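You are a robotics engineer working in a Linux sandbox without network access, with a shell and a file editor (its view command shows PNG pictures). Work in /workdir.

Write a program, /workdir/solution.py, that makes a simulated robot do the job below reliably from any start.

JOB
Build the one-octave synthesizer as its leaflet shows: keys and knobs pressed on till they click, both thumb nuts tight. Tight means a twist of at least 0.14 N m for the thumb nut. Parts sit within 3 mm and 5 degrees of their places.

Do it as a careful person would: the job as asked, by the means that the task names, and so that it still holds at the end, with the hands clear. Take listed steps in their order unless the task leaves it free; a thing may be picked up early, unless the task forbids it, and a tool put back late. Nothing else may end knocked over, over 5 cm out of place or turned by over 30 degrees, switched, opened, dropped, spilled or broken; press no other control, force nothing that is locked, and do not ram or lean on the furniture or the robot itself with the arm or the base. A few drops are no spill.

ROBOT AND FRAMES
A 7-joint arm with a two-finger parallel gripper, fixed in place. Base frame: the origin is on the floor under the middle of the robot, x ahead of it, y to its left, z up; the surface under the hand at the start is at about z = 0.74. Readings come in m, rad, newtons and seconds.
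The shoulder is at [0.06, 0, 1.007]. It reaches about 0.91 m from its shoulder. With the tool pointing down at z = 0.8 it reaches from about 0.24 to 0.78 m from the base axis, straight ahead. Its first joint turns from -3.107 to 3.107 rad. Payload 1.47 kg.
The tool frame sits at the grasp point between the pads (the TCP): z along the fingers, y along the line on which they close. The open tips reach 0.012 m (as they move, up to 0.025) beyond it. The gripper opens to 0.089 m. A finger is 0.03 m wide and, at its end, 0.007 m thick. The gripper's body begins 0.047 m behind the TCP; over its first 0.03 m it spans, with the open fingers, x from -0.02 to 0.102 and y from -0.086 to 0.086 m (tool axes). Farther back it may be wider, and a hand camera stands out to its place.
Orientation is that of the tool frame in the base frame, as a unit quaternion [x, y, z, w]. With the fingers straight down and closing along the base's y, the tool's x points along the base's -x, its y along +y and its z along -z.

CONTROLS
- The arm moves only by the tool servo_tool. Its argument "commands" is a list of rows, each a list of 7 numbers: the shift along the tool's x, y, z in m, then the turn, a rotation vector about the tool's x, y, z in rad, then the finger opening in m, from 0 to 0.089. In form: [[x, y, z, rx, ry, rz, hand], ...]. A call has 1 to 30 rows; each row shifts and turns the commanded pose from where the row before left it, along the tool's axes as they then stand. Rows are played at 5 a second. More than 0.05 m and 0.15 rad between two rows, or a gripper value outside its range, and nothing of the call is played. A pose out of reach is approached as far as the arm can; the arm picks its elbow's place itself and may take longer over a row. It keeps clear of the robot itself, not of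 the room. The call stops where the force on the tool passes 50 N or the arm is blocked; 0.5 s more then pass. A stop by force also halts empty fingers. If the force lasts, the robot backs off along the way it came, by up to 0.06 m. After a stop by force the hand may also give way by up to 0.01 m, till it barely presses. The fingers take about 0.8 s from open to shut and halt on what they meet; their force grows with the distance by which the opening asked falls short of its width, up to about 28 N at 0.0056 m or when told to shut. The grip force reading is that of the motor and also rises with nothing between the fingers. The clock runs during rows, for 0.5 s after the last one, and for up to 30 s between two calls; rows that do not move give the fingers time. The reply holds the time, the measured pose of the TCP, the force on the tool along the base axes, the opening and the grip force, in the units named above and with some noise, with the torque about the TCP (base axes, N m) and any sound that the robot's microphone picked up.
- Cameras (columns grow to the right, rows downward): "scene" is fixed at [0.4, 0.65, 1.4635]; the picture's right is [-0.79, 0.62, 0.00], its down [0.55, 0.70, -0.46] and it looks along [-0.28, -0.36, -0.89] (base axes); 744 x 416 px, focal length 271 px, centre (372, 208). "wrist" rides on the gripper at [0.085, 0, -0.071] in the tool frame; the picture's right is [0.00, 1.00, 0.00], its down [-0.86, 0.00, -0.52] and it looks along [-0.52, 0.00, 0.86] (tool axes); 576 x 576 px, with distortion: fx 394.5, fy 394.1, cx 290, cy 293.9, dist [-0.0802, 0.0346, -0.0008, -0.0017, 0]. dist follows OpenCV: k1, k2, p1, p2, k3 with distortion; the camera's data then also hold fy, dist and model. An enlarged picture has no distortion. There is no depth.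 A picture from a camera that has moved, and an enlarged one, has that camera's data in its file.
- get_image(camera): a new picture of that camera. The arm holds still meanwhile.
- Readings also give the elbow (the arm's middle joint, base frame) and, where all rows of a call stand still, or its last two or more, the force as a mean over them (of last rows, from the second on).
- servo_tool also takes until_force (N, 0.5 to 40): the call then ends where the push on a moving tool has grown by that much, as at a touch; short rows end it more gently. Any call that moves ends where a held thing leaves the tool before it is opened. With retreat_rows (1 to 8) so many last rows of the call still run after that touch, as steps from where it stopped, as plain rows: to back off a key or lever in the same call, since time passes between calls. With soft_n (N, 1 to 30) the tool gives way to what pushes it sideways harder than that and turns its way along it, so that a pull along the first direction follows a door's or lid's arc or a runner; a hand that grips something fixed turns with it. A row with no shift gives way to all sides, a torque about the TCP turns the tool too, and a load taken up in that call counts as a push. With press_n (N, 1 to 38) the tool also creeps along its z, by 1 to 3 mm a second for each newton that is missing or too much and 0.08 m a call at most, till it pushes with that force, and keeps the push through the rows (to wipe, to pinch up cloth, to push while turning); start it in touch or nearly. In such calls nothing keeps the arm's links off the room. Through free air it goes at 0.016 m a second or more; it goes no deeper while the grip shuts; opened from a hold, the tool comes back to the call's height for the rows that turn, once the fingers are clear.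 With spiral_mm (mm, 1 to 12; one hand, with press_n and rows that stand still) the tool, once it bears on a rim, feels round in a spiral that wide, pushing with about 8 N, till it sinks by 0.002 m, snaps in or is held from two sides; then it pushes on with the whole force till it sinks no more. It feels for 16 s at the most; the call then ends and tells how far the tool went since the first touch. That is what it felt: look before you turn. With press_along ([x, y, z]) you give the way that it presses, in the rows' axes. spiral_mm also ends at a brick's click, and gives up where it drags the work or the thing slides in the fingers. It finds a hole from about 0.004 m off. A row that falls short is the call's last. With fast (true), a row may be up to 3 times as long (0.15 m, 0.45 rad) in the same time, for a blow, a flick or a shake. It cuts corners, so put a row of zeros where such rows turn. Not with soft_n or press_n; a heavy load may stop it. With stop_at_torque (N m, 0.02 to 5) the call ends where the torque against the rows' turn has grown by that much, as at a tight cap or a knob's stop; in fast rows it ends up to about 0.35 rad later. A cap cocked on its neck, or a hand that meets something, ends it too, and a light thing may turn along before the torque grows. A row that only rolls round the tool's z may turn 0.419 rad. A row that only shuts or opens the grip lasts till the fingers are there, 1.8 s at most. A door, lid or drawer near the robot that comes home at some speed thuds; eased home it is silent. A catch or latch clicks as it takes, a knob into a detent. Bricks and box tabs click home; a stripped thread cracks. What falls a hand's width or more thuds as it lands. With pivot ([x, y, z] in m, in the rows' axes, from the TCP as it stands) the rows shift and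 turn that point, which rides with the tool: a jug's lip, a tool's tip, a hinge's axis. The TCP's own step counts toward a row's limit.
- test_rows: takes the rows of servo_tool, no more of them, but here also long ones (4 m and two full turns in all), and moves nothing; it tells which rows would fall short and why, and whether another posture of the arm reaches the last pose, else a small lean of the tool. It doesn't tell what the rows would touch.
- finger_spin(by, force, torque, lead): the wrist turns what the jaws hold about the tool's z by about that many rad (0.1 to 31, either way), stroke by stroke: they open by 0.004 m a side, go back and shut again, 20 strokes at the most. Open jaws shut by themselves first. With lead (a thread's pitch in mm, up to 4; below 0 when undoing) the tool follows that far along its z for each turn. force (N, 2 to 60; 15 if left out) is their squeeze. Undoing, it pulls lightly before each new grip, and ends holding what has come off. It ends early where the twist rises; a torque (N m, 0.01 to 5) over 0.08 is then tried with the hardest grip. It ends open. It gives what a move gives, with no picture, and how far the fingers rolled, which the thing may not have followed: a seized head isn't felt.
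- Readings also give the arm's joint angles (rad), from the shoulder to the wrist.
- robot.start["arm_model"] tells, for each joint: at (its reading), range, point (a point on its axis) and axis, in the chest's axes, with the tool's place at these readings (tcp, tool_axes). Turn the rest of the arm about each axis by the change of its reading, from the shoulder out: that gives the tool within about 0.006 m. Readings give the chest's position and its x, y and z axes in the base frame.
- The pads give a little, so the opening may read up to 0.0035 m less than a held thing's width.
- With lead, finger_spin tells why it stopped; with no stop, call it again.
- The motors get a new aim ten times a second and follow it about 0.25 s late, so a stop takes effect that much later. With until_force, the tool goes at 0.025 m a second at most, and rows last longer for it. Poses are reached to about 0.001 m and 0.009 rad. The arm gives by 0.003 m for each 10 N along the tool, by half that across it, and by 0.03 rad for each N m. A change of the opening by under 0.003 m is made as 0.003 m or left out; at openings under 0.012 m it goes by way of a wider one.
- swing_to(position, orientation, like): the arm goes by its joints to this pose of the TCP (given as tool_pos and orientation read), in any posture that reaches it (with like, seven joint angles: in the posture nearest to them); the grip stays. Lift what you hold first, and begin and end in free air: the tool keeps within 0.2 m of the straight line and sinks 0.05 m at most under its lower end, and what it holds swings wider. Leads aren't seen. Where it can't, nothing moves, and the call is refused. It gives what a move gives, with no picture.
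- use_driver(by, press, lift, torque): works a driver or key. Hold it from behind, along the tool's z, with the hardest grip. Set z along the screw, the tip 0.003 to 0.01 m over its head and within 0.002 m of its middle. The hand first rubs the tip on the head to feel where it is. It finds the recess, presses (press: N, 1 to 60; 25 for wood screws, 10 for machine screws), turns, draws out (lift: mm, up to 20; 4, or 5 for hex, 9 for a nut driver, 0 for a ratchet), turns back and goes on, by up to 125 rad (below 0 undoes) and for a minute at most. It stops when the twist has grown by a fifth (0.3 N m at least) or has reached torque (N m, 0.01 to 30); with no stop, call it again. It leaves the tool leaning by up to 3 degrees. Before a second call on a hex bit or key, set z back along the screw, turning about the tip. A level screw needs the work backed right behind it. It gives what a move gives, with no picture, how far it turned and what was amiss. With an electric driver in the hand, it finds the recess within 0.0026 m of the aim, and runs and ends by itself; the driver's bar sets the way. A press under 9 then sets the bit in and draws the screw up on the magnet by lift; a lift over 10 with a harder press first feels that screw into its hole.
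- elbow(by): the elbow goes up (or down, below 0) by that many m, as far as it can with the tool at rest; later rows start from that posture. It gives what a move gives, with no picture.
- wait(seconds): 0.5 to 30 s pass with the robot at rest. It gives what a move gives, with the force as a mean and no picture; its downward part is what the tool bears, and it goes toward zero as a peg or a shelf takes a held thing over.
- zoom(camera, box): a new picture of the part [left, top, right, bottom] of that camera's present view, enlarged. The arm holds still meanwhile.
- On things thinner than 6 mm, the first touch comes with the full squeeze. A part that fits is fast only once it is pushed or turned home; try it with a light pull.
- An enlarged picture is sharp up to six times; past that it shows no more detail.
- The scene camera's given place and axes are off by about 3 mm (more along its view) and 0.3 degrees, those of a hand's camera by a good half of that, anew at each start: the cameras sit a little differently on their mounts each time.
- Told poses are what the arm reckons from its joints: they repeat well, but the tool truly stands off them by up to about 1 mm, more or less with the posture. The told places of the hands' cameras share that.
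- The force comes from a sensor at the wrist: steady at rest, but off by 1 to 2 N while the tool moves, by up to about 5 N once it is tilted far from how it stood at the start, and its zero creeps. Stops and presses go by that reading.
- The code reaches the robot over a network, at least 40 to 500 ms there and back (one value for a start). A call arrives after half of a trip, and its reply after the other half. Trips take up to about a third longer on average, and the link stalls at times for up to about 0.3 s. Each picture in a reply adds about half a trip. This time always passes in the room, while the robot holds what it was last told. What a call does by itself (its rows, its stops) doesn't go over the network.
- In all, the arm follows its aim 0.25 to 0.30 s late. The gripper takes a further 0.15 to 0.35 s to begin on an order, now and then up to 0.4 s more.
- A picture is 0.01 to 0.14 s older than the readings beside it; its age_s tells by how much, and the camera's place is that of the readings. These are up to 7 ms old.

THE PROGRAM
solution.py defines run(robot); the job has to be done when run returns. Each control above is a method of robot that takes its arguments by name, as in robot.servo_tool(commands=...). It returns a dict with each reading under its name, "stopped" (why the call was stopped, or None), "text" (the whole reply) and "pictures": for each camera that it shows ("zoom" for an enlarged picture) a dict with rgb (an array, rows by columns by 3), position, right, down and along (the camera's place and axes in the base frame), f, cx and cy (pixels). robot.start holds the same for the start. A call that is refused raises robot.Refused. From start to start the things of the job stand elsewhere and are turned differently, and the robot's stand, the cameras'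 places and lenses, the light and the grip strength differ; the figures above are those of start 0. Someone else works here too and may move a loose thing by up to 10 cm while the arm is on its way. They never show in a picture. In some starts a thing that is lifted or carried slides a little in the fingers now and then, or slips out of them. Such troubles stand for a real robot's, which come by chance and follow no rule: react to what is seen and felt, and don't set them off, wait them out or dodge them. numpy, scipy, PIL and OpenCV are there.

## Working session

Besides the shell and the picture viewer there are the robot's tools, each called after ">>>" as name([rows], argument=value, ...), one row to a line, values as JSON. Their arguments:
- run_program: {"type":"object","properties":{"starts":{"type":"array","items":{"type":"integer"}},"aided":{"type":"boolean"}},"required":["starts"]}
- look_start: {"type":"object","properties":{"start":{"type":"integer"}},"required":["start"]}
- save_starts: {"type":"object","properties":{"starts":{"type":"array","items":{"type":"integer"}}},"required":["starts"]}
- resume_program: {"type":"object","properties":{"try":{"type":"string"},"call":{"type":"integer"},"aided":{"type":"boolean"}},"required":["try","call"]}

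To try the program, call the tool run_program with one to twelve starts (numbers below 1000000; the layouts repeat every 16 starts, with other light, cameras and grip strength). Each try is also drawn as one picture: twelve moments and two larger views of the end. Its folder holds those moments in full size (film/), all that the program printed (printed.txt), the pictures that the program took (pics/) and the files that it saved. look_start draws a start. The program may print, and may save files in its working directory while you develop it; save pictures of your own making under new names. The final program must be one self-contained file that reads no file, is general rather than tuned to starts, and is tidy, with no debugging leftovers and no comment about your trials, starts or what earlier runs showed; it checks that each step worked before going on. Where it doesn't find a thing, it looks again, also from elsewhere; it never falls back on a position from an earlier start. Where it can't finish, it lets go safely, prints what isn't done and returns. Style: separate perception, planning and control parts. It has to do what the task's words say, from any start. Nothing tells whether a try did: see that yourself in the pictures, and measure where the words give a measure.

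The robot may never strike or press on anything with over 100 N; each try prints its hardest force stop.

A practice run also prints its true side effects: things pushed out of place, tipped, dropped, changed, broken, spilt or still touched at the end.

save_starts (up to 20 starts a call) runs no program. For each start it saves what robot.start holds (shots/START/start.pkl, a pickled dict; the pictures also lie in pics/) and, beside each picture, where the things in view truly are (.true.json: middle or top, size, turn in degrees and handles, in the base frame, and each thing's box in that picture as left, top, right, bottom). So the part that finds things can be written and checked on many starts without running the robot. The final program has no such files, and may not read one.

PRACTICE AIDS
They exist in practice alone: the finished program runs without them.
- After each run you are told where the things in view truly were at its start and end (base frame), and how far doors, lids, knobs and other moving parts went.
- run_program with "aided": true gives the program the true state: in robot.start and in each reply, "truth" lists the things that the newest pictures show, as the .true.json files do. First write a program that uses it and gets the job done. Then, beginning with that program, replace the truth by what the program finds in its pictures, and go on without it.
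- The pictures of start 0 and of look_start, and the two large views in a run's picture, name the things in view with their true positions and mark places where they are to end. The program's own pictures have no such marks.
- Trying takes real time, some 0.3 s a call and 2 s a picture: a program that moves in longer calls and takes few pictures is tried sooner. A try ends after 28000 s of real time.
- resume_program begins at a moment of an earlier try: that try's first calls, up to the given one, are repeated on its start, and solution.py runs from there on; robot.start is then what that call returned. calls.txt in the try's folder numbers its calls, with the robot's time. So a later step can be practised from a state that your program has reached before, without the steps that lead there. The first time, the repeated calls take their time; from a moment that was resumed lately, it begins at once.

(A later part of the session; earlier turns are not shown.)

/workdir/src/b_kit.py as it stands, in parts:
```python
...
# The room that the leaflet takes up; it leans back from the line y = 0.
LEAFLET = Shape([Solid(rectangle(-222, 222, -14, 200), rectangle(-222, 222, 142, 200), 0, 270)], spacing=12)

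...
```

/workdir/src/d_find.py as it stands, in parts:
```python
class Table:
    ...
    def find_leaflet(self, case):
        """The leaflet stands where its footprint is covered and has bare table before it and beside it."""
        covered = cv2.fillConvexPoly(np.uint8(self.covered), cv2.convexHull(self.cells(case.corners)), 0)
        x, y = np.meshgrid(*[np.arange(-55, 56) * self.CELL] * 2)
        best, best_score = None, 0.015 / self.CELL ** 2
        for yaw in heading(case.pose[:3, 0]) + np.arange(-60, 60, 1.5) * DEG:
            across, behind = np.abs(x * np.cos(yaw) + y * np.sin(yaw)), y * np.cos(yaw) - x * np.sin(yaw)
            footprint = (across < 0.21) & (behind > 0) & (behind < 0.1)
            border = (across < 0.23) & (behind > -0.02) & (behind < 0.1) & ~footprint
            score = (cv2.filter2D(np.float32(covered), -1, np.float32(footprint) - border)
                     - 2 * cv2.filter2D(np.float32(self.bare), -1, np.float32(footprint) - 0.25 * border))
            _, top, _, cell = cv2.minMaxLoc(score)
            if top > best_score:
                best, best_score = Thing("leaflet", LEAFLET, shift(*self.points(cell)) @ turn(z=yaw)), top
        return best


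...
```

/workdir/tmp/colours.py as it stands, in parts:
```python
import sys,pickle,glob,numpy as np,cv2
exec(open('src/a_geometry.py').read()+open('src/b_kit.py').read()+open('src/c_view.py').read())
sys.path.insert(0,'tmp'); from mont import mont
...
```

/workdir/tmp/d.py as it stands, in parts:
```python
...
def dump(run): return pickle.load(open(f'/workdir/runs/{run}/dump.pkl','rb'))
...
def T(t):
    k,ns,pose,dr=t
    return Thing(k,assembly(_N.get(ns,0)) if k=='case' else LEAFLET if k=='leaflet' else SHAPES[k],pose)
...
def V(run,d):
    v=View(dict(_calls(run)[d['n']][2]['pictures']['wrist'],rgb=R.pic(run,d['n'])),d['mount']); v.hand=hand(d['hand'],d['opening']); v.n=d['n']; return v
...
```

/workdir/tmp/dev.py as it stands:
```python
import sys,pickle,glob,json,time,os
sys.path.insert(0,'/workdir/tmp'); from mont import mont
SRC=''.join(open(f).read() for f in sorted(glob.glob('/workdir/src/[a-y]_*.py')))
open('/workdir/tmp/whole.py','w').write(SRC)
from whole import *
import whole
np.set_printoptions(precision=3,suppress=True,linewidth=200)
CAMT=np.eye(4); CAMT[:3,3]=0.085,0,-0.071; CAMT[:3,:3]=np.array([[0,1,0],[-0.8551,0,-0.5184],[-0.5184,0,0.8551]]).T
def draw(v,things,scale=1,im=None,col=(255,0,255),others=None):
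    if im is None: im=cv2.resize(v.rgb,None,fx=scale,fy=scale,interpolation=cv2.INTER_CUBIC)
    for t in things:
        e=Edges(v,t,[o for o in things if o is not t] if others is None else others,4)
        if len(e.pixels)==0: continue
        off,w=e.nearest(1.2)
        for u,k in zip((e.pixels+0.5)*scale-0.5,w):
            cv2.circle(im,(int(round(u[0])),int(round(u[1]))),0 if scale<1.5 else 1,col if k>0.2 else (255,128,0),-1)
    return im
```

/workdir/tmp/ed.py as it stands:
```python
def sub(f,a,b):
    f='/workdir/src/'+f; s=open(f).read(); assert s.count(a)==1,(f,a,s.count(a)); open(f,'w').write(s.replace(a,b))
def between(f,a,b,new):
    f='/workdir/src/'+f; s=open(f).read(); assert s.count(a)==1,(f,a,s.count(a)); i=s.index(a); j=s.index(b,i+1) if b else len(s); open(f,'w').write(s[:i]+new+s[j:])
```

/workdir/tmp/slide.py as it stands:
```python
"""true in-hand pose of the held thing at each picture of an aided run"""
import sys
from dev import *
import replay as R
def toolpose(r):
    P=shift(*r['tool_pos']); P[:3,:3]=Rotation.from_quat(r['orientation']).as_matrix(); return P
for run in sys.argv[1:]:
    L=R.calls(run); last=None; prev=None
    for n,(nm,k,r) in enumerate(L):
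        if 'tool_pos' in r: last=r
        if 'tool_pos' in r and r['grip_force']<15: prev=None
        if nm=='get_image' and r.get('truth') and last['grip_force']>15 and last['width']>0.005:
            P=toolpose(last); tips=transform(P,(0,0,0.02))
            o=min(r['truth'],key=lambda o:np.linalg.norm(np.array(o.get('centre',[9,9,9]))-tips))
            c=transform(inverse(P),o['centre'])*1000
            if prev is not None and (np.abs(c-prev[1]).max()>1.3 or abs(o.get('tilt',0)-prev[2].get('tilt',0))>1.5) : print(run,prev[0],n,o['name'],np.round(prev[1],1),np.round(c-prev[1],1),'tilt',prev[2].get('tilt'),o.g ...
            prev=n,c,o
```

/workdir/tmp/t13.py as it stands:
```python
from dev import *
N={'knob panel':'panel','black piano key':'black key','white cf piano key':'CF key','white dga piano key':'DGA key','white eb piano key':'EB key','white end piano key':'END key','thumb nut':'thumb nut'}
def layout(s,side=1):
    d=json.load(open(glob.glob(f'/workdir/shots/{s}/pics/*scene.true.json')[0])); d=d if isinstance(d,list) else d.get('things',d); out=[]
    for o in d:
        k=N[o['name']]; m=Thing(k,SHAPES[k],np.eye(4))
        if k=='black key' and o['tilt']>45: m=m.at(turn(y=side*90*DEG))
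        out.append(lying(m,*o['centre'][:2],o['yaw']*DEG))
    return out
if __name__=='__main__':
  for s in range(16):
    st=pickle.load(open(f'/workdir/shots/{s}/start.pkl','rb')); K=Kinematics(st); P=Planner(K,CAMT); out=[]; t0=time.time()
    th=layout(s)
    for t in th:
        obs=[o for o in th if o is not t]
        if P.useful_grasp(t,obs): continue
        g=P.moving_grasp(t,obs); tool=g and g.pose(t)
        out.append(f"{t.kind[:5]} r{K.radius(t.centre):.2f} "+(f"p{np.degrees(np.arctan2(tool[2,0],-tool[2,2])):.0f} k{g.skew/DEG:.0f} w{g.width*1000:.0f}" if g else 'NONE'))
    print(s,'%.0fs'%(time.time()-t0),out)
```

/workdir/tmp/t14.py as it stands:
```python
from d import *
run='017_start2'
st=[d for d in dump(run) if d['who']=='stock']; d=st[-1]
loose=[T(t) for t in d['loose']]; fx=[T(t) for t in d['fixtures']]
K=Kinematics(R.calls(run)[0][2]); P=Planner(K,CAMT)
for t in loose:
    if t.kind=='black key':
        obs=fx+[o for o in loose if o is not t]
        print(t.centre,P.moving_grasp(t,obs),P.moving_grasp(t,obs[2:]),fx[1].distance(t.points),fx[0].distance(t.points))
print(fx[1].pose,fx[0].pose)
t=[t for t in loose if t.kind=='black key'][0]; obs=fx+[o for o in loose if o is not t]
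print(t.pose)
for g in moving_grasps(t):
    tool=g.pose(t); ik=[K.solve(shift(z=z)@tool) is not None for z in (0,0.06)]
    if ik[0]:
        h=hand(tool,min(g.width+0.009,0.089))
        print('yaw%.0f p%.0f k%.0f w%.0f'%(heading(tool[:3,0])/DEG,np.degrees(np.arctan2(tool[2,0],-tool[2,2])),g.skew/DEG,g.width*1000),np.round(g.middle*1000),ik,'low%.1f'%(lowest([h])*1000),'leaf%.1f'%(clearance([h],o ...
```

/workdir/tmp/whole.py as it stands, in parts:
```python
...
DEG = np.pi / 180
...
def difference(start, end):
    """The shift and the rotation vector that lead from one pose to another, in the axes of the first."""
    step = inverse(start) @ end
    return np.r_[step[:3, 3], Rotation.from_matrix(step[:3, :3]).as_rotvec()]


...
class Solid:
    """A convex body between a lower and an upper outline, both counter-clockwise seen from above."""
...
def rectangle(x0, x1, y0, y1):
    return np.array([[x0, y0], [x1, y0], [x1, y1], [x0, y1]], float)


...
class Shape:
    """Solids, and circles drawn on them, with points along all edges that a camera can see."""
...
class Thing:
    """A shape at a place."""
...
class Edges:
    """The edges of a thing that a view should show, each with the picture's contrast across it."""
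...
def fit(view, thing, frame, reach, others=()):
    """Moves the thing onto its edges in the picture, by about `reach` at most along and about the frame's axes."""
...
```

View /workdir/tmp/m.png

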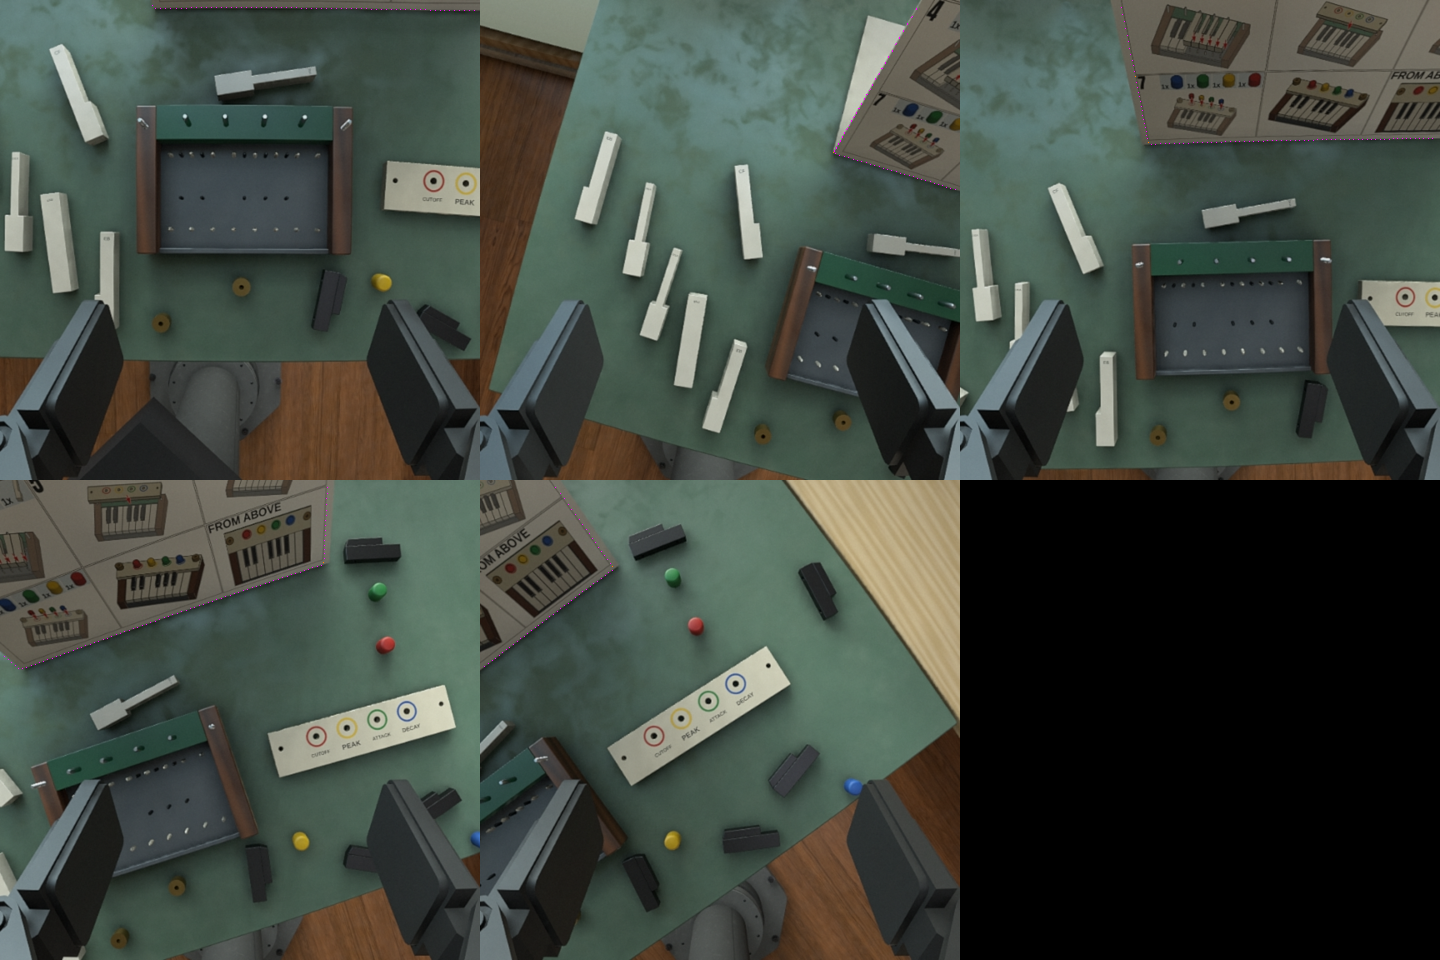

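```bash
cd /workdir; cat > tmp/t15.py <<'E'
from d import *
def sheet(w,lean): return Shape([Solid(rectangle(-w/2,w/2,0,1),rectangle(-w/2,w/2,257*np.tan(lean*DEG),257*np.tan(lean*DEG)+1),0,257)],spacing=6)
for run in sys.argv[1:]:
    D=dump(run); st=[d for d in D if d['who']=='stock'][0]; case=T(st['fixtures'][0])
    cal={d['view']['n']:d['view'] for d in D if d['who']=='calibrate'}
    mount=st['views'][0]['mount']
    vs=[V(run,dict(v,mount=mount)) for v in list(cal.values())+st['views']]
    for w,lean in ((400,30),(400,28),(394,30),(406,30)):
      leaf=Thing('leaflet',sheet(w,lean),st['fixtures'][1][2]); out=[]
      for v in vs:
        n=len(Edges(v,leaf,[case],1).pixels)
        if n<60: continue
        r=fit(v,leaf,leaf.pose,[0.015,0.015,0,0,0,0.05],[case]); d=difference(leaf.pose,r.thing.pose)[[0,1,5]]*1000
        out.append('%.2f(%.1f %.1f %.0f)'%(r.support,*d))
      print(run,w,lean,*out)
E
python3 tmp/t15.py 017_start2 017_start0 017_start1 017_start4
```

```text
017_start2 400 30 0.98(-0.4 -1.3 7) 0.99(-11.0 -2.8 7) 0.98(-3.2 -3.2 7) 0.96(-15.8 -2.5 7)
017_start2 400 28 0.98(-0.7 -1.3 7) 0.96(-2.6 -3.1 3) 0.99(-4.6 -3.2 7) 0.90(-1.2 -2.4 7)
017_start2 394 30 0.98(-0.5 -1.3 7) 1.00(-14.0 -2.9 7) 0.98(-8.3 -3.3 7) 0.94(-12.6 -2.4 7)
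017_start2 406 30 0.98(0.3 -1.3 7) 0.93(0.6 -2.8 6) 0.98(-2.3 -3.2 7) 0.97(-3.1 -2.4 7)
017_start0 400 30 1.00(-8.8 -1.7 -9) 0.98(-10.7 -3.5 -10) 0.99(4.4 -4.4 -10) 0.97(1.9 -4.9 -8)
017_start0 400 28 1.00(-8.8 -1.7 -9) 0.87(1.5 -3.7 -10) 0.98(2.6 -4.3 -11) 0.94(2.9 -4.4 -12)
017_start0 394 30 0.97(-3.5 -1.8 -9) 0.86(-5.5 -3.6 -10) 0.99(7.4 -4.4 -10) 0.97(4.8 -4.9 -8)
017_start0 406 30 1.00(-5.8 -1.7 -9) 0.92(2.9 -3.7 -10) 0.99(1.4 -4.3 -10) 0.97(-1.1 -4.8 -8)
017_start1 400 30 0.93(7.6 1.4 -11) 0.95(-0.9 1.9 -14) 0.70(-7.7 1.8 -31) 1.00(6.2 -0.3 -17)
017_start1 400 28 0.94(4.5 0.7 -12) 0.93(1.0 1.9 -13) 0.88(-5.2 4.3 -12) 1.00(5.8 -0.3 -17)
017_start1 394 30 0.92(4.0 1.9 2) 0.92(-2.2 2.0 -14) 0.90(-5.7 -2.7 -17) 1.00(9.2 -0.3 -17)
017_start1 406 30 0.97(8.4 0.4 -23) 0.93(4.2 1.5 -9) 0.85(3.9 -2.9 -17) 1.00(3.2 -0.2 -17)
017_start4 400 30 0.98(-4.8 -3.3 -1) 0.89(-5.3 -3.6 -0) 0.97(-0.5 -3.1 -0) 1.00(-2.8 -1.7 -1)
017_start4 400 28 0.98(-5.3 -3.2 1) 0.91(-3.1 -3.7 -1) 0.97(-3.6 -3.1 -0) 0.99(-2.5 -1.8 0)
017_start4 394 30 0.98(-7.8 -3.3 -1) 0.88(-10.3 -3.6 -1) 0.96(2.5 -3.1 -0) 1.00(0.2 -1.7 -1)
017_start4 406 30 0.98(-1.8 -3.3 -1) 0.97(-4.3 -3.7 -1) 0.98(-3.5 -3.1 -0) 1.00(-5.8 -1.7 -1)
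```

```bash
cd /workdir; python3 - <<'E'
import sys; sys.path.insert(0,'tmp')
from ed import *
sub('b_kit.py','Solid(rectangle(-222, 222, -14, 200), rectangle(-222, 222, 142, 200), 0, 270)','Solid(rectangle(-209, 209, -9, 200), rectangle(-209, 209, 147, 200), 0, 270)')
sub('d_find.py','(across < 0.21)','(across < 0.203)')
sub('d_find.py','(across < 0.23)','(across < 0.223)')
E
python3 tmp/t14.py | head -5; python3 tmp/t13.py; python3 tmp/t10.py 2>&1 | tail -12; python3 build.py
```

```text
[0.87  0.219 0.746] Grasp(tool=array([[ 0.643,  0.   , -0.766,  0.019],
       [-0.   ,  1.   ,  0.   , -0.   ],
       [ 0.766, -0.   ,  0.643,  0.012],
       [ 0.   ,  0.   ,  0.   ,  1.   ]]), width=np.float64(0.07150000000000009), middle=array([0.006, 0.009, 0.016]), cost=2.8, up=array([ 1., -0.,  0.]), skew=0.0, opening=np.float64(0.08050000000000009)) Grasp(tool=array([[ 0.643,  0.   , -0.766,  0.019],
       [-0.   ,  1.   ,  0.   , -0.   ],
0 0s ['black r0.72 p15 k0 w72']
1 0s []
2 0s ['black r0.78 p15 k0 w28', 'black r0.84 p40 k0 w72']
3 0s ['black r0.65 p-0 k0 w28', 'DGA k r0.75 p0 k0 w23']
4 1s ['black r0.73 p15 k0 w72', 'CF ke r0.20 p30 k0 w16', 'END k r0.42 p0 k0 w23']
5 0s ['black r0.70 p-0 k0 w72', 'black r0.64 p0 k0 w72', 'black r0.75 p15 k0 w72']
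6 0s ['black r0.69 p0 k0 w72', 'CF ke r0.50 p0 k0 w16']
7 1s ['black r0.83 p30 k0 w28', 'EB ke r0.71 p0 k0 w16', 'DGA k r0.79 p15 k0 w23', 'DGA k r0.71 p0 k0 w10']
8 1s ['black r0.25 p0 k0 w72', 'DGA k r0.76 p15 k0 w10', 'CF ke r0.83 p40 k15 w25', 'DGA k r0.83 p40 k0 w10', 'EB ke r0.78 p30 k0 w16']
9 0s ['black r0.79 p15 k0 w28', 'black r0.70 p-0 k0 w28']
10 0s []
11 0s ['black r0.77 p15 k0 w28', 'EB ke r0.61 p0 k0 w16']
12 0s ['black r0.26 p0 k0 w72', 'black r0.70 p-0 k0 w28']
13 0s ['panel r0.73 p15 k0 w56', 'black r0.68 p0 k0 w72']
14 0s ['black r0.34 p0 k0 w72', 'black r0.66 p0 k0 w28']
15 0s ['black r0.61 p0 k0 w72', 'DGA k r0.74 p0 k0 w10']
0.88 [-0.013  0.181] -3 [0.4 4.9 1.6]
0.92 [0.072 0.177] 3 [0.5 4.  1.6]
0.89 [0.108 0.181] 0 [0.4 3.7 1.3]
0.93 [0.058 0.177] 0 [0.4 3.9 1.6]
0.87 [0.003 0.187] -12 [0.4 6.3 1.3]
0.81 [-0.004  0.185] 0 [0.4 4.1 1.4]
0.89 [0.008 0.183] -4 [0.4 6.1 1.3]
0.84 [-0.061  0.187] 12 [0.3 3.  1.1]
0.79 [-0.007  0.181] -3 [0.3 2.8 1.1]
```

>>> run_program(starts=[32,33,34,40], aided=true)

```text
start 32: the program ran to its end; ended at 1727 s after 894 calls; force stops 0; side effects: none; picture: runs/018_start32/film.png
truly, at the start (base frame, m): knob panel middle [0.607, 0.066, 0.746], turned -45.0 degrees; black piano key middle [0.47, 0.176, 0.746], turned 155.0 degrees; black piano key middle [0.521, 0.247, 0.746], turned -167.0 degrees; black piano key middle [0.554, 0.316, 0.746], turned -115.0 degrees; black piano key middle [0.768, 0.143, 0.746], turned 33.0 degrees; black piano key middle [0.348, 0.176, 0.746], turned -66.0 degrees; white cf piano key middle [0.062, 0.656, 0.749], turned -86.0 degrees; white dga piano key middle [0.071, 0.537, 0.749], turned 149.0 degrees; white eb piano key middle [0.188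, 0.439, 0.749], turned -56.0 degrees; white cf piano key middle [-0.038, 0.544, 0.749], turned -50.0 degrees; white dga piano key middle [0.169, 0.725, 0.749], turned 49.0 degrees; white dga piano key middle [0.333, 0.592, 0.749], turned -160.0 degrees; white eb piano key middle [0.249, 0.668, 0.749], turned -51.0 degrees; white end piano key middle [0.111, 0.474, 0.749], turned -65.0 degrees; thumb nut middle [0.205, 0.294, 0.747], turned -45.0 degrees; thumb nut middle [0.182, 0.538, 0.747], turned -133.0 degrees
truly, at the end (base frame, m): knob panel middle [0.391, 0.402, 0.781], turned -45.0 degrees; black piano key middle [0.375, 0.355, 0.77], turned -46.0 degrees; black piano key middle [0.326, 0.405, 0.77], turned -46.0 degrees; black piano key middle [0.359, 0.372, 0.77], turned -45.0 degrees; black piano key middle [0.392, 0.338, 0.77], turned -45.0 degrees; black piano key middle [0.309, 0.422, 0.77], turned -46.0 degrees; white cf piano key middle [0.285, 0.415, 0.765], turned -46.0 degrees; white dga piano key middle [0.351, 0.348, 0.765], turned -46.0 degrees; white eb piano key middle [0.318, 0.381, 0.765], turned -45.0 degrees; white cf piano key middle [0.335, 0.365, 0.765], turned -45.0 degrees; white dga piano key middle [0.368, 0.331, 0.765], turned -46.0 degrees; white dga piano key middle [0.302, 0.398, 0.765], turned -45.0 degrees; white eb piano key middle [0.384, 0.315, 0.765], turned -45.0 degrees; white end piano key middle [0.401, 0.298, 0.765], turned -45.0 degrees; thumb nut middle [0.32, 0.483, 0.794], turned -93.0 degrees; thumb nut middle [0.469, 0.332, 0.794], turned 147.0 degrees
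The synthesizer is built. | cpu 59.369864518

start 33: the program ran to its end; ended at 1951 s after 1010 calls; force stops 0; side effects: none; picture: runs/018_start33/film.png
truly, at the start (base frame, m): knob panel middle [0.735, -0.035, 0.746], turned 115.0 degrees; black piano key middle [0.636, -0.094, 0.746], turned 57.0 degrees; black piano key middle [0.563, -0.035, 0.746], turned -45.0 degrees; black piano key middle [0.604, 0.315, 0.746], turned 77.0 degrees; black piano key middle [0.372, 0.141, 0.746], turned -29.0 degrees; black piano key middle [0.508, 0.038, 0.746], turned 117.0 degrees; white cf piano key middle [0.48, 0.557, 0.749], turned -40.0 degrees; white dga piano key middle [0.202, 0.401, 0.749], turned -44.0 degrees; white eb piano key middle [0.257, 0.226, 0.749], turned -131.0 degrees; white cf piano key middle [0.118, 0.423, 0.749], turned 95.0 degrees; white dga piano key middle [0.323, 0.544, 0.749], turned -25.0 degrees; white dga piano key middle [0.308, 0.341, 0.749], turned -42.0 degrees; white eb piano key middle [0.19, 0.593, 0.749], turned -40.0 degrees; white end piano key middle [0.261, 0.391, 0.749], turned -52.0 degrees; thumb nut middle [0.668, 0.261, 0.747], turned -157.0 degrees; thumb nut middle [0.545, 0.379, 0.747], turned 178.0 degrees
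truly, at the end (base frame, m): knob panel middle [0.495, 0.298, 0.781], turned -45.0 degrees; black piano key middle [0.481, 0.249, 0.77], turned -45.0 degrees; black piano key middle [0.464, 0.266, 0.77], turned -45.0 degrees; black piano key middle [0.497, 0.233, 0.77], turned -44.0 degrees; black piano key middle [0.414, 0.315, 0.77], turned -45.0 degrees; black piano key middle [0.431, 0.299, 0.77], turned -45.0 degrees; white cf piano key middle [0.39, 0.308, 0.765], turned -45.0 degrees; white dga piano key middle [0.457, 0.242, 0.765], turned -45.0 degrees; white eb piano key middle [0.424, 0.275, 0.765], turned -45.0 degrees; white cf piano key middle [0.44, 0.259, 0.765], turned -44.0 degrees; white dga piano key middle [0.474, 0.225, 0.765], turned -45.0 degrees; white dga piano key middle [0.407, 0.292, 0.765], turned -45.0 degrees; white eb piano key middle [0.49, 0.209, 0.765], turned -45.0 degrees; white end piano key middle [0.507, 0.192, 0.765], turned -45.0 degrees; thumb nut middle [0.575, 0.227, 0.794], turned -166.0 degrees; thumb nut middle [0.424, 0.377, 0.794], turned 157.0 degrees
white key 6 (A): the DGA key slipped out of the fingers | white key 7 (B): the EB key slipped out of the fingers | The synthesizer is built. | cpu 64.787837128

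start 34: the program ran to its end; ended at 1551 s after 902 calls; force stops 0; side effects: none; picture: runs/018_start34/film.png
truly, at the start (base frame, m): knob panel middle [0.654, 0.128, 0.746], turned -48.0 degrees; black piano key middle [0.838, 0.0, 0.746], turned -48.0 degrees; black piano key middle [0.435, 0.163, 0.746], turned -50.0 degrees; black piano key middle [0.87, 0.218, 0.746], turned 36.0 degrees; black piano key middle [0.608, 0.001, 0.746], turned 65.0 degrees; black piano key middle [0.512, 0.04, 0.746], turned 22.0 degrees; white cf piano key middle [0.397, 0.542, 0.749], turned -23.0 degrees; white dga piano key middle [0.256, 0.505, 0.749], turned -47.0 degrees; white eb piano key middle [0.265, 0.366, 0.749], turned -46.0 degrees; white cf piano key middle [0.08, 0.492, 0.749], turned -77.0 degrees; white dga piano key middle [0.271, 0.587, 0.749], turned -41.0 degrees; white dga piano key middle [0.561, 0.399, 0.749], turned -126.0 degrees; white eb piano key middle [0.254, 0.671, 0.749], turned -45.0 degrees; white end piano key middle [0.257, 0.437, 0.749], turned -39.0 degrees; thumb nut middle [0.373, 0.25, 0.747], turned 139.0 degrees; thumb nut middle [0.276, 0.285, 0.747], turned -86.0 degrees
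truly, at the end (base frame, m): knob panel middle [0.496, 0.368, 0.781], turned -45.0 degrees; black piano key middle [0.498, 0.303, 0.77], turned -46.0 degrees; black piano key middle [0.415, 0.387, 0.77], turned -46.0 degrees; black piano key middle [0.481, 0.32, 0.77], turned -46.0 degrees; black piano key middle [0.464, 0.337, 0.77], turned -46.0 degrees; black piano key middle [0.431, 0.37, 0.77], turned -45.0 degrees; white cf piano key middle [0.391, 0.38, 0.765], turned -45.0 degrees; white dga piano key middle [0.408, 0.363, 0.765], turned -45.0 degrees; white eb piano key middle [0.424, 0.346, 0.765], turned -45.0 degrees; white cf piano key middle [0.441, 0.33, 0.765], turned -45.0 degrees; white dga piano key middle [0.457, 0.313, 0.765], turned -45.0 degrees; white dga piano key middle [0.474, 0.296, 0.765], turned -46.0 degrees; white eb piano key middle [0.49, 0.28, 0.765], turned -45.0 degrees; white end piano key middle [0.507, 0.263, 0.765], turned -45.0 degrees; thumb nut middle [0.425, 0.448, 0.794], turned 123.0 degrees; thumb nut middle [0.575, 0.297, 0.794], turned -129.0 degrees
black key 4: no free way there | The synthesizer is built. | cpu 57.231526673999994

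start 40: the program ran to its end; ended at 1803 s after 1019 calls; force stops 0; side effects: none; picture: runs/018_start40/film.png
truly, at the start (base frame, m): knob panel middle [0.554, 0.006, 0.746], turned -94.0 degrees; black piano key middle [0.433, -0.053, 0.746], turned -54.0 degrees; black piano key middle [0.349, 0.185, 0.746], turned 4.0 degrees; black piano key middle [0.411, -0.146, 0.746], turned 79.0 degrees; black piano key middle [0.311, -0.036, 0.746], turned -146.0 degrees; black piano key middle [0.42, 0.11, 0.746], turned -85.0 degrees; white cf piano key middle [0.571, 0.463, 0.749], turned -59.0 degrees; white dga piano key middle [0.461, 0.646, 0.749], turned 87.0 degrees; white eb piano key middle [0.39, 0.565, 0.749], turned 49.0 degrees; white cf piano key middle [0.507, 0.697, 0.749], turned 86.0 degrees; white dga piano key middle [0.424, 0.428, 0.749], turned -75.0 degrees; white dga piano key middle [0.608, 0.625, 0.749], turned 91.0 degrees; white eb piano key middle [0.625, 0.54, 0.749], turned -99.0 degrees; white end piano key middle [0.331, 0.424, 0.749], turned 8.0 degrees; thumb nut middle [0.505, -0.173, 0.747], turned -55.0 degrees; red knob middle [0.771, -0.071, 0.749], turned 75.0 degrees
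truly, at the end (base frame, m): knob panel middle [0.561, 0.26, 0.781], turned -90.0 degrees; black piano key middle [0.516, 0.26, 0.77], turned -90.0 degrees; black piano key middle [0.516, 0.307, 0.77], turned -91.0 degrees; black piano key middle [0.516, 0.236, 0.77], turned -90.0 degrees; black piano key middle [0.516, 0.213, 0.77], turned -89.0 degrees; black piano key middle [0.516, 0.33, 0.77], turned -90.0 degrees; white cf piano key middle [0.495, 0.342, 0.765], turned -90.0 degrees; white dga piano key middle [0.495, 0.225, 0.765], turned -90.0 degrees; white eb piano key middle [0.495, 0.295, 0.765], turned -90.0 degrees; white cf piano key middle [0.495, 0.272, 0.765], turned -90.0 degrees; white dga piano key middle [0.495, 0.319, 0.765], turned -90.0 degrees; white dga piano key middle [0.495, 0.248, 0.765], turned -90.0 degrees; white eb piano key middle [0.495, 0.201, 0.765], turned -90.0 degrees; white end piano key middle [0.495, 0.178, 0.765], turned -90.0 degrees; thumb nut middle [0.567, 0.366, 0.794], turned -175.0 degrees; thumb nut middle [0.567, 0.153, 0.794], turned -62.0 degrees
black key 5: the black key slipped out of the fingers | The synthesizer is built. | cpu 59.677588586
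```

```bash
cd /workdir; mkdir -p bak; cp -r src bak/src_018; python3 tmp/slide.py 018_start32 018_start33 018_start34 018_start40; for s in 32 33 34 40; do echo == $s; grep -v "^ " runs/018_start$s/out.txt; grep "DEV at" runs/018_start$s/out.txt | wc -l; done; sed -n '/pick.*thumb nut/,$p' runs/018_start32/out.txt | grep -v "see_case\|see_held" | cut -c1-130 | head -60; tail -5 runs/018_start32/printed.txt | cut -c1-600
```

```text
018_start32 742 748 thumb nut [ 1.2  0.  22.3] [-0.  -0.4  0.4] tilt 2 0 0.0204
018_start32 764 772 thumb nut [-175.9 -199.9  -23.5] [172.1 153.5  79.5] tilt 0 0 0.0188
018_start32 772 775 thumb nut [ -3.8 -46.4  56. ] [ -0.   -0.1 -13.3] tilt 0 0 0.0188
018_start32 775 781 thumb nut [ -3.8 -46.5  42.7] [  0.9   0.3 -14.6] tilt 0 0 0.0188
018_start32 798 804 knob panel [-71.3 -60.3 -25.2] [62.1 81.1 93.3] tilt 0 0 0.0188
018_start32 804 807 knob panel [-9.1 20.8 68.1] [ -0.2  -0.4 -13.5] tilt 0 0 0.0188
018_start32 807 813 knob panel [-9.4 20.4 54.7] [  0.6   0.6 -15.4] tilt 0 0 0.0188
018_start32 830 837 knob panel [ -35.1 -260.5    4.6] [ 25.6 240.5  63.6] tilt 0 0 0.0188
018_start32 837 840 knob panel [ -9.5 -20.   68.2] [ -1.8   0.8 -15. ] tilt 0 0 0.0188
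018_start32 840 844 knob panel [-11.3 -19.2  53.2] [  1.5   0.5 -15.1] tilt 0 0 0.0188
018_start32 861 868 thumb nut [ -95.8 -291.     4.2] [ 92.5 336.2  51.8] tilt 0 0 0.0188
018_start32 868 871 thumb nut [-3.3 45.2 56. ] [ -1.    0.1 -13.3] tilt 0 0 0.0188
018_start32 871 879 thumb nut [-4.2 45.3 42.7] [  1.9   0.2 -15.8] tilt 0 0 0.0188
018_start33 155 160 black piano key [ 1.5  0.5 26.6] [-1.7  0.7 -0.6] tilt 1 1 0.0119
018_start33 209 214 black piano key [ 1.2  0.2 26.7] [-1.8 -0.2 -0.1] tilt 0 0 0.0119
018_start33 260 265 black piano key [ 1.6  0.4 26.7] [-1.6  0.5 -0.4] tilt 0 0 0.0119
018_start33 455 460 white cf piano key [33.4 -1.3 28.7] [0.2 2.  0.4] tilt 0 0 0.0224
018_start33 592 597 white eb piano key [33.8  1.2 29.2] [-1.2 -0.6  2.1] tilt 0 3 0.0224
018_start33 597 600 white eb piano key [32.5  0.6 31.2] [-0.1  0.3 -0.3] tilt 3 1 0.0224
018_start33 653 658 knob panel [ 1.   1.8 22.1] [-1.9 -2.7 -0.6] tilt 0 0 0.0561
018_start33 726 734 thumb nut [-0.1  1.3 22. ] [ 0.6 -0.4  0.8] tilt 2 0 0.0201
018_start33 771 779 thumb nut [-0.4  0.9 21.1] [-0.7 -0.5  0.6] tilt 2 0 0.0201
018_start33 811 816 thumb nut [-102.4  -87.   -25. ] [97.4 41.3 80. ] tilt 0 0 0.0188
018_start33 816 819 thumb nut [ -5.  -45.7  55.1] [  0.1   0.2 -13.5] tilt 0 0 0.0188
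018_start33 819 827 thumb nut [ -4.9 -45.5  41.6] [  1.4  -0.5 -14.9] tilt 0 0 0.0188
018_start33 860 865 knob panel [-103.4 -117.6  -24.6] [ 93.1 137.5  92.3] tilt 0 0 0.0185
018_start33 865 868 knob panel [-10.3  19.9  67.6] [ -0.4  -0.2 -12.8] tilt 0 0 0.0185
018_start33 868 874 knob panel [-10.8  19.7  54.9] [  1.2   0.4 -15.8] tilt 0 0 0.0185
018_start33 891 898 knob panel [ -80.2 -310.7    4.2] [ 70.7 290.7  64. ] tilt 0 0 0.0188
018_start33 898 901 knob panel [ -9.5 -20.   68.3] [ -0.5  -0.  -12.5] tilt 0 0 0.0188
018_start33 901 907 knob panel [-10.  -20.   55.8] [ -0.1  -0.1 -17.7] tilt 0 0 0.0188
018_start33 940 947 thumb nut [-88.2 -74.1 -24.2] [ 82.8 121.3  79.1] tilt 0 0 0.0188
018_start33 947 950 thumb nut [-5.4 47.2 54.9] [  0.4   0.  -13.3] tilt 0 0 0.0188
018_start33 950 959 thumb nut [-5.  47.2 41.6] [-1.  -0.1 -6.1] tilt 0 0 0.0188
018_start33 959 963 thumb nut [-6.1 47.1 35.5] [0.8 0.  7. ] tilt 0 0 0.0188
018_start33 963 972 thumb nut [-5.2 47.1 42.5] [-0.7 -0.  -7.2] tilt 0 0 0.0188
018_start33 972 976 thumb nut [-5.9 47.1 35.3] [0.8 0.7 6.4] tilt 0 0 0.0188
018_start33 976 985 thumb nut [-5.1 47.8 41.7] [-2.5 -0.5 -6.6] tilt 0 0 0.0188
018_start33 985 989 thumb nut [-7.5 47.2 35.2] [ 1.6 -0.4  6.2] tilt 0 0 0.0188
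018_start33 989 995 thumb nut [-6.  46.8 41.4] [  2.1   0.2 -14.7] tilt 0 0 0.0188
018_start34 715 718 thumb nut [-0.1  0.1 22. ] [ 0.5  0.7 -0.8] tilt 0 3 0.0199
018_start34 733 740 thumb nut [-0.6  0.8 22. ] [-0.  -0.3 -0. ] tilt 3 0 0.0199
018_start34 756 761 thumb nut [-188.6 -147.2  -24.6] [184.8 100.5  78.8] tilt 0 0 0.0188
018_start34 761 764 thumb nut [ -3.8 -46.7  54.2] [ -0.1  -0.1 -12.9] tilt 0 0 0.0188
018_start34 764 772 thumb nut [ -3.9 -46.8  41.3] [  0.3   0.6 -15.1] tilt 0 0 0.0188
018_start34 789 794 knob panel [  75.5 -103.9    4.7] [-84.1 122.4  63.1] tilt 0 0 0.0188
018_start34 794 797 knob panel [-8.6 18.5 67.8] [ -0.2   1.7 -13.2] tilt 0 0 0.0188
018_start34 797 803 knob panel [-8.8 20.3 54.6] [  0.1   0.5 -15.4] tilt 0 0 0.0188
018_start34 836 843 knob panel [-83.6 -96.3 -24.2] [74.1 76.7 91.6] tilt 0 0 0.0188
018_start34 843 846 knob panel [ -9.5 -19.6  67.4] [ -2.3   0.2 -14.4] tilt 0 0 0.0188
018_start34 846 854 knob panel [-11.8 -19.4  53. ] [  1.6  -0.1 -15.1] tilt 0 0 0.0188
018_start34 871 878 thumb nut [ -89.2 -341.3    4.5] [ 86.2 388.   50.2] tilt 0 0 0.0188
018_start34 878 881 thumb nut [-3.  46.7 54.7] [ -1.5  -0.4 -13. ] tilt 0 0 0.0188
018_start34 881 887 thumb nut [-4.5 46.3 41.7] [  2.    0.2 -14.9] tilt 0 0 0.0188
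018_start40 669 674 white end piano key [32.5 -0.2 29.1] [-0.7  0.4  0.9] tilt 0 2 0.0224
018_start40 741 745 thumb nut [ 0.1  0.3 21.9] [ 0.7 -0.8  0.1] tilt 0 3 0.0199
018_start40 771 777 thumb nut [ 0.7 -0.4 22.7] [-0.2 -0.2  0.1] tilt 2 0 0.0199
018_start40 811 816 thumb nut [ 0.9  0.  21.5] [ 0.1 -0.5 -0.3] tilt 1 3 0.0207
018_start40 816 822 thumb nut [ 1.  -0.4 21.2] [-0.3 -0.2  0.8] tilt 3 0 0.0207
018_start40 840 848 thumb nut [ 1.3  0.3 20.5] [ -4.3 -45.9  34.7] tilt 0 0 0.0188
018_start40 848 851 thumb nut [ -3.  -45.6  55.2] [ -1.2  -0.3 -13. ] tilt 0 0 0.0188
018_start40 851 860 thumb nut [ -4.2 -45.8  42.2] [-0.6  0.4 -6.3] tilt 0 0 0.0188
018_start40 860 864 thumb nut [ -4.8 -45.5  35.9] [0.9 0.  6.5] tilt 0 0 0.0188
018_start40 864 873 thumb nut [ -3.9 -45.4  42.3] [-0.9 -0.  -6.5] tilt 0 0 0.0188
018_start40 873 877 thumb nut [ -4.8 -45.5  35.8] [ 0.4 -0.5  6.2] tilt 0 0 0.0188
018_start40 877 886 thumb nut [ -4.4 -45.9  42. ] [-1.7  0.5 -6.4] tilt 0 0 0.0188
018_start40 886 890 thumb nut [ -6.1 -45.4  35.6] [ 2.2 -0.1  6.7] tilt 0 0 0.0188
018_start40 890 896 thumb nut [ -3.9 -45.6  42.3] [  1.8  -0.7 -15.5] tilt 0 0 0.0188
018_start40 913 918 knob panel [ -70.3 -214.7  -24.4] [ 59.7 233.2  92.8] tilt 0 0 0.0188
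018_start40 918 921 knob panel [-10.6  18.4  68.4] [  0.3   1.8 -14. ] tilt 0 0 0.0188
018_start40 921 930 knob panel [-10.3  20.3  54.4] [ 1.3 -0.4 -7.8] tilt 0 0 0.0188
018_start40 930 935 knob panel [-9.  19.9 46.7] [-1.3  0.7  7.3] tilt 0 0 0.0188
018_start40 935 939 knob panel [-10.2  20.6  54. ] [  1.6  -0.7 -14.9] tilt 0 0 0.0188
018_start40 956 961 knob panel [ -57.2 -137.   -24.1] [ 48.5 116.6  93.2] tilt 0 0 0.0188
018_start40 961 964 knob panel [ -8.7 -20.4  69.1] [ -1.6   0.1 -14.6] tilt 0 0 0.0188
018_start40 964 970 knob panel [-10.3 -20.3  54.5] [  1.6   0.3 -16. ] tilt 0 0 0.0188
018_start40 987 993 thumb nut [-75.6 -63.3 -11.8] [ 72.8 110.1  67.4] tilt 0 0 0.0185
018_start40 993 996 thumb nut [-2.8 46.8 55.6] [ -0.1   0.2 -13.4] tilt 0 0 0.0185
018_start40 996 1004 thumb nut [-2.9 47.  42.2] [  0.8  -0.3 -15.5] tilt 0 0 0.0185
== 32
The synthesizer is built.
cpu 59.369864518
23
== 33
white key 6 (A): the DGA key slipped out of the fingers
white key 7 (B): the EB key slipped out of the fingers
The synthesizer is built.
cpu 64.787837128
28
== 34
black key 4: no free way there
The synthesizer is built.
cpu 57.231526673999994
22
== 40
black key 5: the black key slipped out of the fingers
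The synthesizer is built.
cpu 59.677588586
31
  pick #652 <thumb nut [204.8 295.5 747.7] up[0. 0. 1.] y90.0> <w20.6 o37 c0.00 k0>
    fit #658 inspect thumb nut s0.95 mm[ 0.2 -2.3  0. ] deg[0. 0. 0.]
    fit #663 gripped thumb nut s0.87 mm[-0.3 -0.7  0. ] deg[0. 0. 0.]
  lower_into_place #664 left thumb nut
      #673 servo_tool t1088.3 z87.2 F[0.2, -0.2, -0.4] w0.02 stopped in row 9: the force on the tool chang 
      #675 servo_tool t1091.6 z87.2 F[0.1, -0.2, -0.4] w0.02 stopped in row 4: the force on the tool chang 
      #677 servo_tool t1095.0 z87.1 F[0.0, -0.4, -0.4] w0.02 stopped in row 4: the force on the tool chang 
    DEV at thumb nut [-0.4  1.6  9.9] [ 0.   0.  30.2] under 56.9
      #686 servo_tool t1107.8 z86.6 F[-0.4, -0.5, -0.4] w0.02 stopped in row 10: the force on the tool chan 
      #688 servo_tool t1111.1 z86.7 F[-0.3, -0.2, -0.4] w0.02 stopped in row 4: the force on the tool chang 
      #690 servo_tool t1114.5 z86.6 F[-0.3, -0.6, -0.4] w0.02 stopped in row 4: the force on the tool chang 
    DEV at thumb nut [-0.6 -0.2  9.2] [ 0.1 -0.1 30.2] under 56.2
      #699 servo_tool t1127.0 z87.2 F[-0.1, -0.4, -0.4] w0.02 stopped in row 8: the force on the tool chang 
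      #701 servo_tool t1130.3 z87.2 F[-0.1, -0.4, -0.4] w0.02 stopped in row 4: the force on the tool chang 
      #703 servo_tool t1133.7 z87.2 F[-0.1, -0.4, -0.2] w0.02 stopped in row 4: the force on the tool chang 
    DEV at thumb nut [-0.5  2.5  9.8] [ 0.2 -0.1 30.4] under 56.8
      #712 servo_tool t1146.3 z81.0 F[-0.1, 0.1, -0.4] w0.02 stopped in row 10: the force on the tool chan 
    DEV at thumb nut [-0.8 -1.   3.6] [ 0.3 -0.  30.3] under 50.6
  tighten #716 left thumb nut
      #721 finger_spin t1318.5 z77.8 F[-0.2, -0.5, -0.6] w0.0316 the twist at the wrist rose to the torque ask 
  pick #723 <thumb nut [181.5 539.2 747.7] up[0. 0. 1.] y90.0> <w20.6 o37 c0.00 k0>
    fit #727 inspect thumb nut s0.93 mm[ 0.2 -2.   0. ] deg[0. 0. 0.]
    fit #732 gripped thumb nut s0.91 mm[ 0.3 -0.7  0. ] deg[0. 0. 0.]
  lower_into_place #733 right thumb nut
      #744 servo_tool t1350.4 z81.4 F[-0.7, 0.0, -0.3] w0.0204 stopped in row 10: the force on the tool chan 
    DEV at thumb nut [-0.3 -0.7  3.5] [-2.1 -0.1 -0.3] under 50.8
  tighten #748 right thumb nut
      #753 finger_spin t1513.4 z76.2 F[0.0, -0.7, -0.4] w0.0316 the twist at the wrist rose to the torque ask 
  pick #755 <red knob [722.  247.3 749.2] up[0. 0. 1.] y90.0> <w18.8 o35 c0.00 k0>
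    fit #759 inspect red knob s0.75 mm[-1.  0.  0.] deg[0. 0. 0.]
    fit #764 gripped red knob s0.73 mm[-0.1 -0.6  0. ] deg[0. 0. 0.]
  lower_into_place #765 red knob
      #777 servo_tool t1550.3 z87.4 F[-0.5, -0.5, -0.5] w0.0188 stopped in row 8: the force on the tool chang 
    DEV at red knob [-0.5 -0.8  3. ] [-2.4  1.4 60. ] under 51.4
  press_home #783 red knob 
      #787 servo_tool t1567.7 z90.3 F[-1.2, -1.6, 1.5] w0.0 stopped in row 15: the force on the tool chan snap
  pick #789 <yellow knob [409.2 516.9 749.2] up[0. 0. 1.] y90.0> <w18.8 o35 c0.00 k0>
    fit #793 inspect yellow knob s0.81 mm[-1.1 -2.4  0. ] deg[0. 0. 0.]
    fit #798 gripped yellow knob s0.85 mm[-0.2 -0.5  0. ] deg[0. 0. 0.]
  lower_into_place #799 yellow knob
      #809 servo_tool t1597.9 z86.8 F[-0.5, -0.3, -0.8] w0.0188 stopped in row 9: the force on the tool chang 
    DEV at yellow knob [-0.5 -0.7  1.6] [-0.1  0.3 30. ] under 49.7
  press_home #815 yellow knob 
      #819 servo_tool t1615.2 z90.2 F[-0.7, 0.4, -0.3] w0.0 stopped in row 15: the force on the tool chan snap
  pick #821 <green knob [436.2  36.5 749.2] up[0. 0. 1.] y90.0> <w18.8 o35 c0.00 k0>
    fit #825 inspect green knob s0.88 mm[-0.8  1.1  0. ] deg[0. 0. 0.]
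    fit #830 gripped green knob s0.81 mm[ 0.  -0.4  0. ] deg[0. 0. 0.]
  lower_into_place #831 green knob
    DEV at green knob [-0.5 -0.5  1.4] [ 0.   0.2 90. ] under 49.5
  press_home #846 green knob 
      #850 servo_tool t1663.3 z90.4 F[-1.0, -0.8, 1.0] w0.0 stopped in row 15: the force on the tool chan snap
  pick #852 <blue knob [498.    6.1 749.2] up[0. 0. 1.] y90.0> <w18.8 o35 c0.00 k0>
    fit #856 inspect blue knob s0.85 mm[-1.6  0.4  0. ] deg[0. 0. 0.]
    fit #861 gripped blue knob s0.85 mm[-0.9  0.1  0. ] deg[0. 0. 0.]
  lower_into_place #862 blue knob
      #875 servo_tool t1699.7 z88.2 F[-0.5, -0.1, -0.3] w0.0188 stopped in row 8: the force on the tool chang 
    DEV at blue knob [-0.3 -0.8  1.8] [ 0.1 -0.3 89.8] under 49.8
  press_home #881 blue knob 
      #885 servo_tool t1717.6 z90.3 F[-0.7, -0.3, 1.3] w0.0 stopped in row 15: the force on the tool chan snap
The synthesizer is built.
The synthesizer is built. | cpu 59.369864518
```

View /workdir/runs/018_start33/film.png

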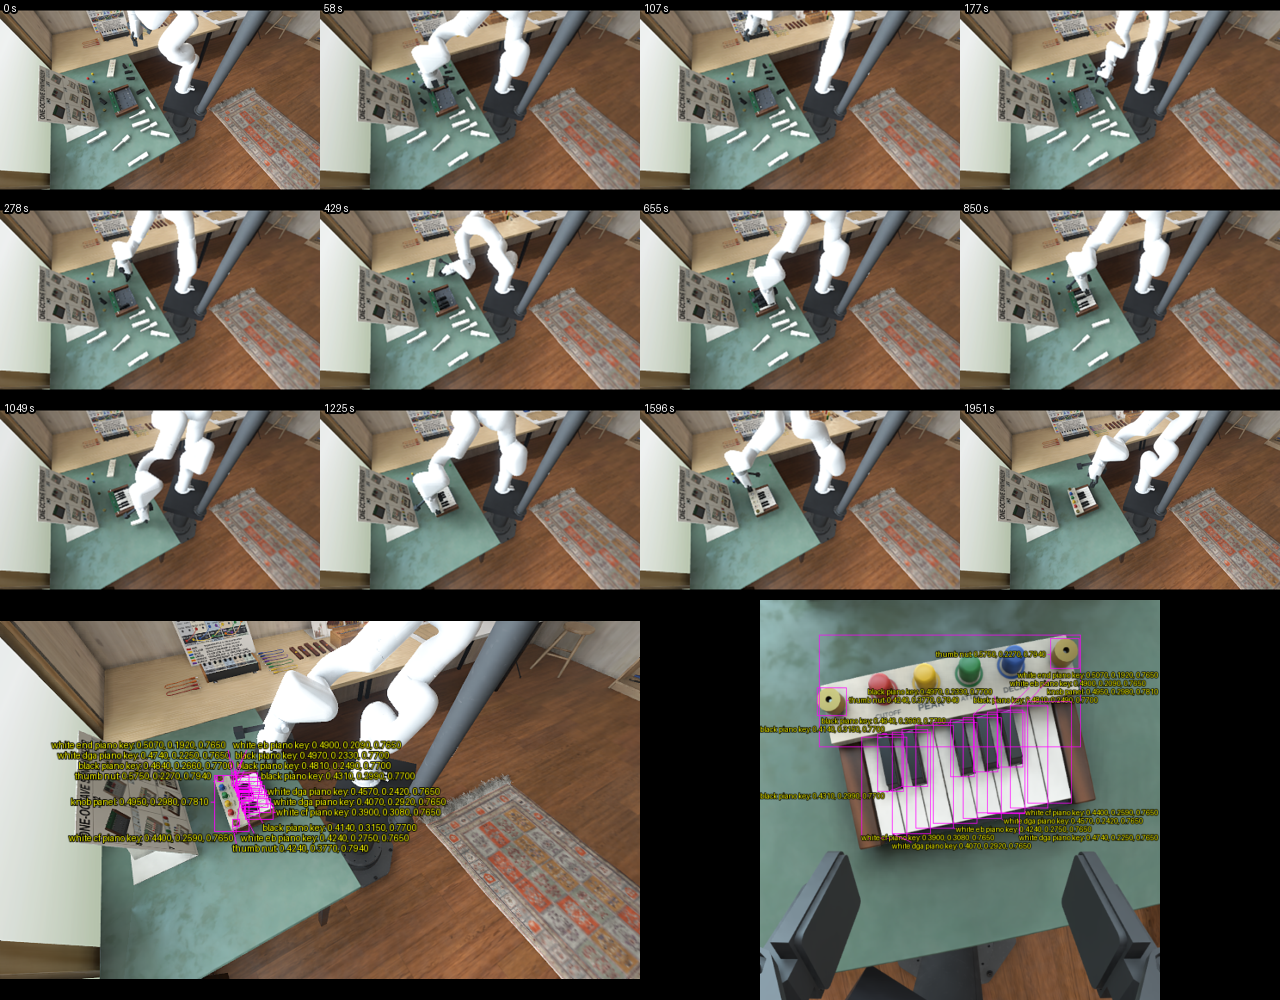

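```bash
cd /workdir; sed -i 's/^            c=transform(inverse(P),o\[.centre.\])\*1000/&\n            if np.linalg.norm(np.array(o["centre"])-tips)>0.04: prev=None; continue/' tmp/slide.py; for s in 33 40; do grep -B4 -A7 "slipped" runs/018_start$s/out.txt | grep -v "fit #" | cut -c1-170; done; cd tmp; python3 - <<'E'
import re,glob,numpy as np,collections
D=collections.defaultdict(list)
for f in glob.glob('/workdir/runs/018_*/out.txt'):
    for l in open(f):
        m=re.match(r'\s+DEV at (.*?) \[(.*?)\] \[(.*?)\] under (.*)',l)
        if m:
            k=m[1]; k='knob' if 'knob' in k else 'white' if k.split()[0].isupper() else k
            v=[float(x) for x in m[2].split()]; ok=float(m[4])<{'knob':54,'thumb nut':55,'panel':50}.get(k,24.5)
            D[k,ok].append(v[:2])
for k in sorted(D): print(k,len(D[k]),np.round(np.mean(D[k],0),2),np.round(np.std(D[k],0),2), D[k] if not k[1] else '')
E
```

```text
  lower_into_place #531 white key 6 (A)
      #532 servo_tool t894.2 z108.7 F[-0.8, 0.7, 0.6] w0.0 stopped in row 2: the held thing left the too 
white key 6 (A): the DGA key slipped out of the fingers
  recover #533  
  take_stock #537 
    stock 10 of 10
  pick #537 <DGA key [326.6 546.7 749.2] up[0. 0. 1.] y54.6> <w22.5 o39 c0.00 k0>
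  lower_into_place #547 white key 6 (A)
--
  pick #566 <EB key [189.  595.5 749.2] up[0. 0. 1.] y49.9> <w22.5 o39 c0.00 k0>
      #578 servo_tool t969.1 z73.3 F[-0.8, 0.4, 0.8] w0.0 stopped in row 2: the held thing left the too 
white key 7 (B): the EB key slipped out of the fingers
  recover #579  
  take_stock #583 
    stock 9 of 9
  pick #583 <EB key [188.1 586.2 749.2] up[0. 0. 1.] y50.5> <w22.5 o39 c0.00 k0>
  lower_into_place #593 white key 7 (B)
  lower_into_place #308 black key 5
      #310 swing_to t473.7 z96.8 F[-0.2, 0.5, 0.7] w0.0 the held thing left the tool; the commanded p 
black key 5: the black key slipped out of the fingers
  recover #311  
  take_stock #315 
    stock 16 of 16
  pick #315 <black key [394.   62.4 754.2] up[0. 0. 1.] y-133.8> <w12.0 o28 c0.00 k0>
  lower_into_place #325 black key 5
('black key', True) 20 [ 0.05 -0.37] [0.3  0.58] 
('knob', False) 7 [-0.24  1.1 ] [0.27 0.9 ] [[-0.0, 1.1], [-0.1, 0.8], [-0.1, 2.1], [-0.4, 1.0], [-0.5, 0.9], [-0.7, 2.4], [0.1, -0.6]]
('knob', True) 16 [-0.06 -0.73] [0.31 0.31] 
('panel', True) 4 [-0.02 -0.07] [0.33 0.36] 
('thumb nut', False) 13 [-0.29  0.96] [0.42 0.91] [[-0.4, 1.6], [-0.6, -0.2], [-0.5, 2.5], [0.1, 0.3], [0.3, -0.0], [-0.1, 1.7], [0.2, 1.3], [0.1, 2.0], [-0.0, 0.8], [-0.9, 1.0], [-1.0, 0.5], [-0.8, 1.7], [-0.2, -0.7]]
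('thumb nut', True) 8 [-0.12 -0.92] [0.45 0.45] 
('white', False) 4 [-0.18 -0.95] [0.23 0.11] [[0.2, -1.1], [-0.2, -1.0], [-0.4, -0.9], [-0.3, -0.8]]
('white', True) 32 [-0.08 -0.15] [0.2  0.51] 
```

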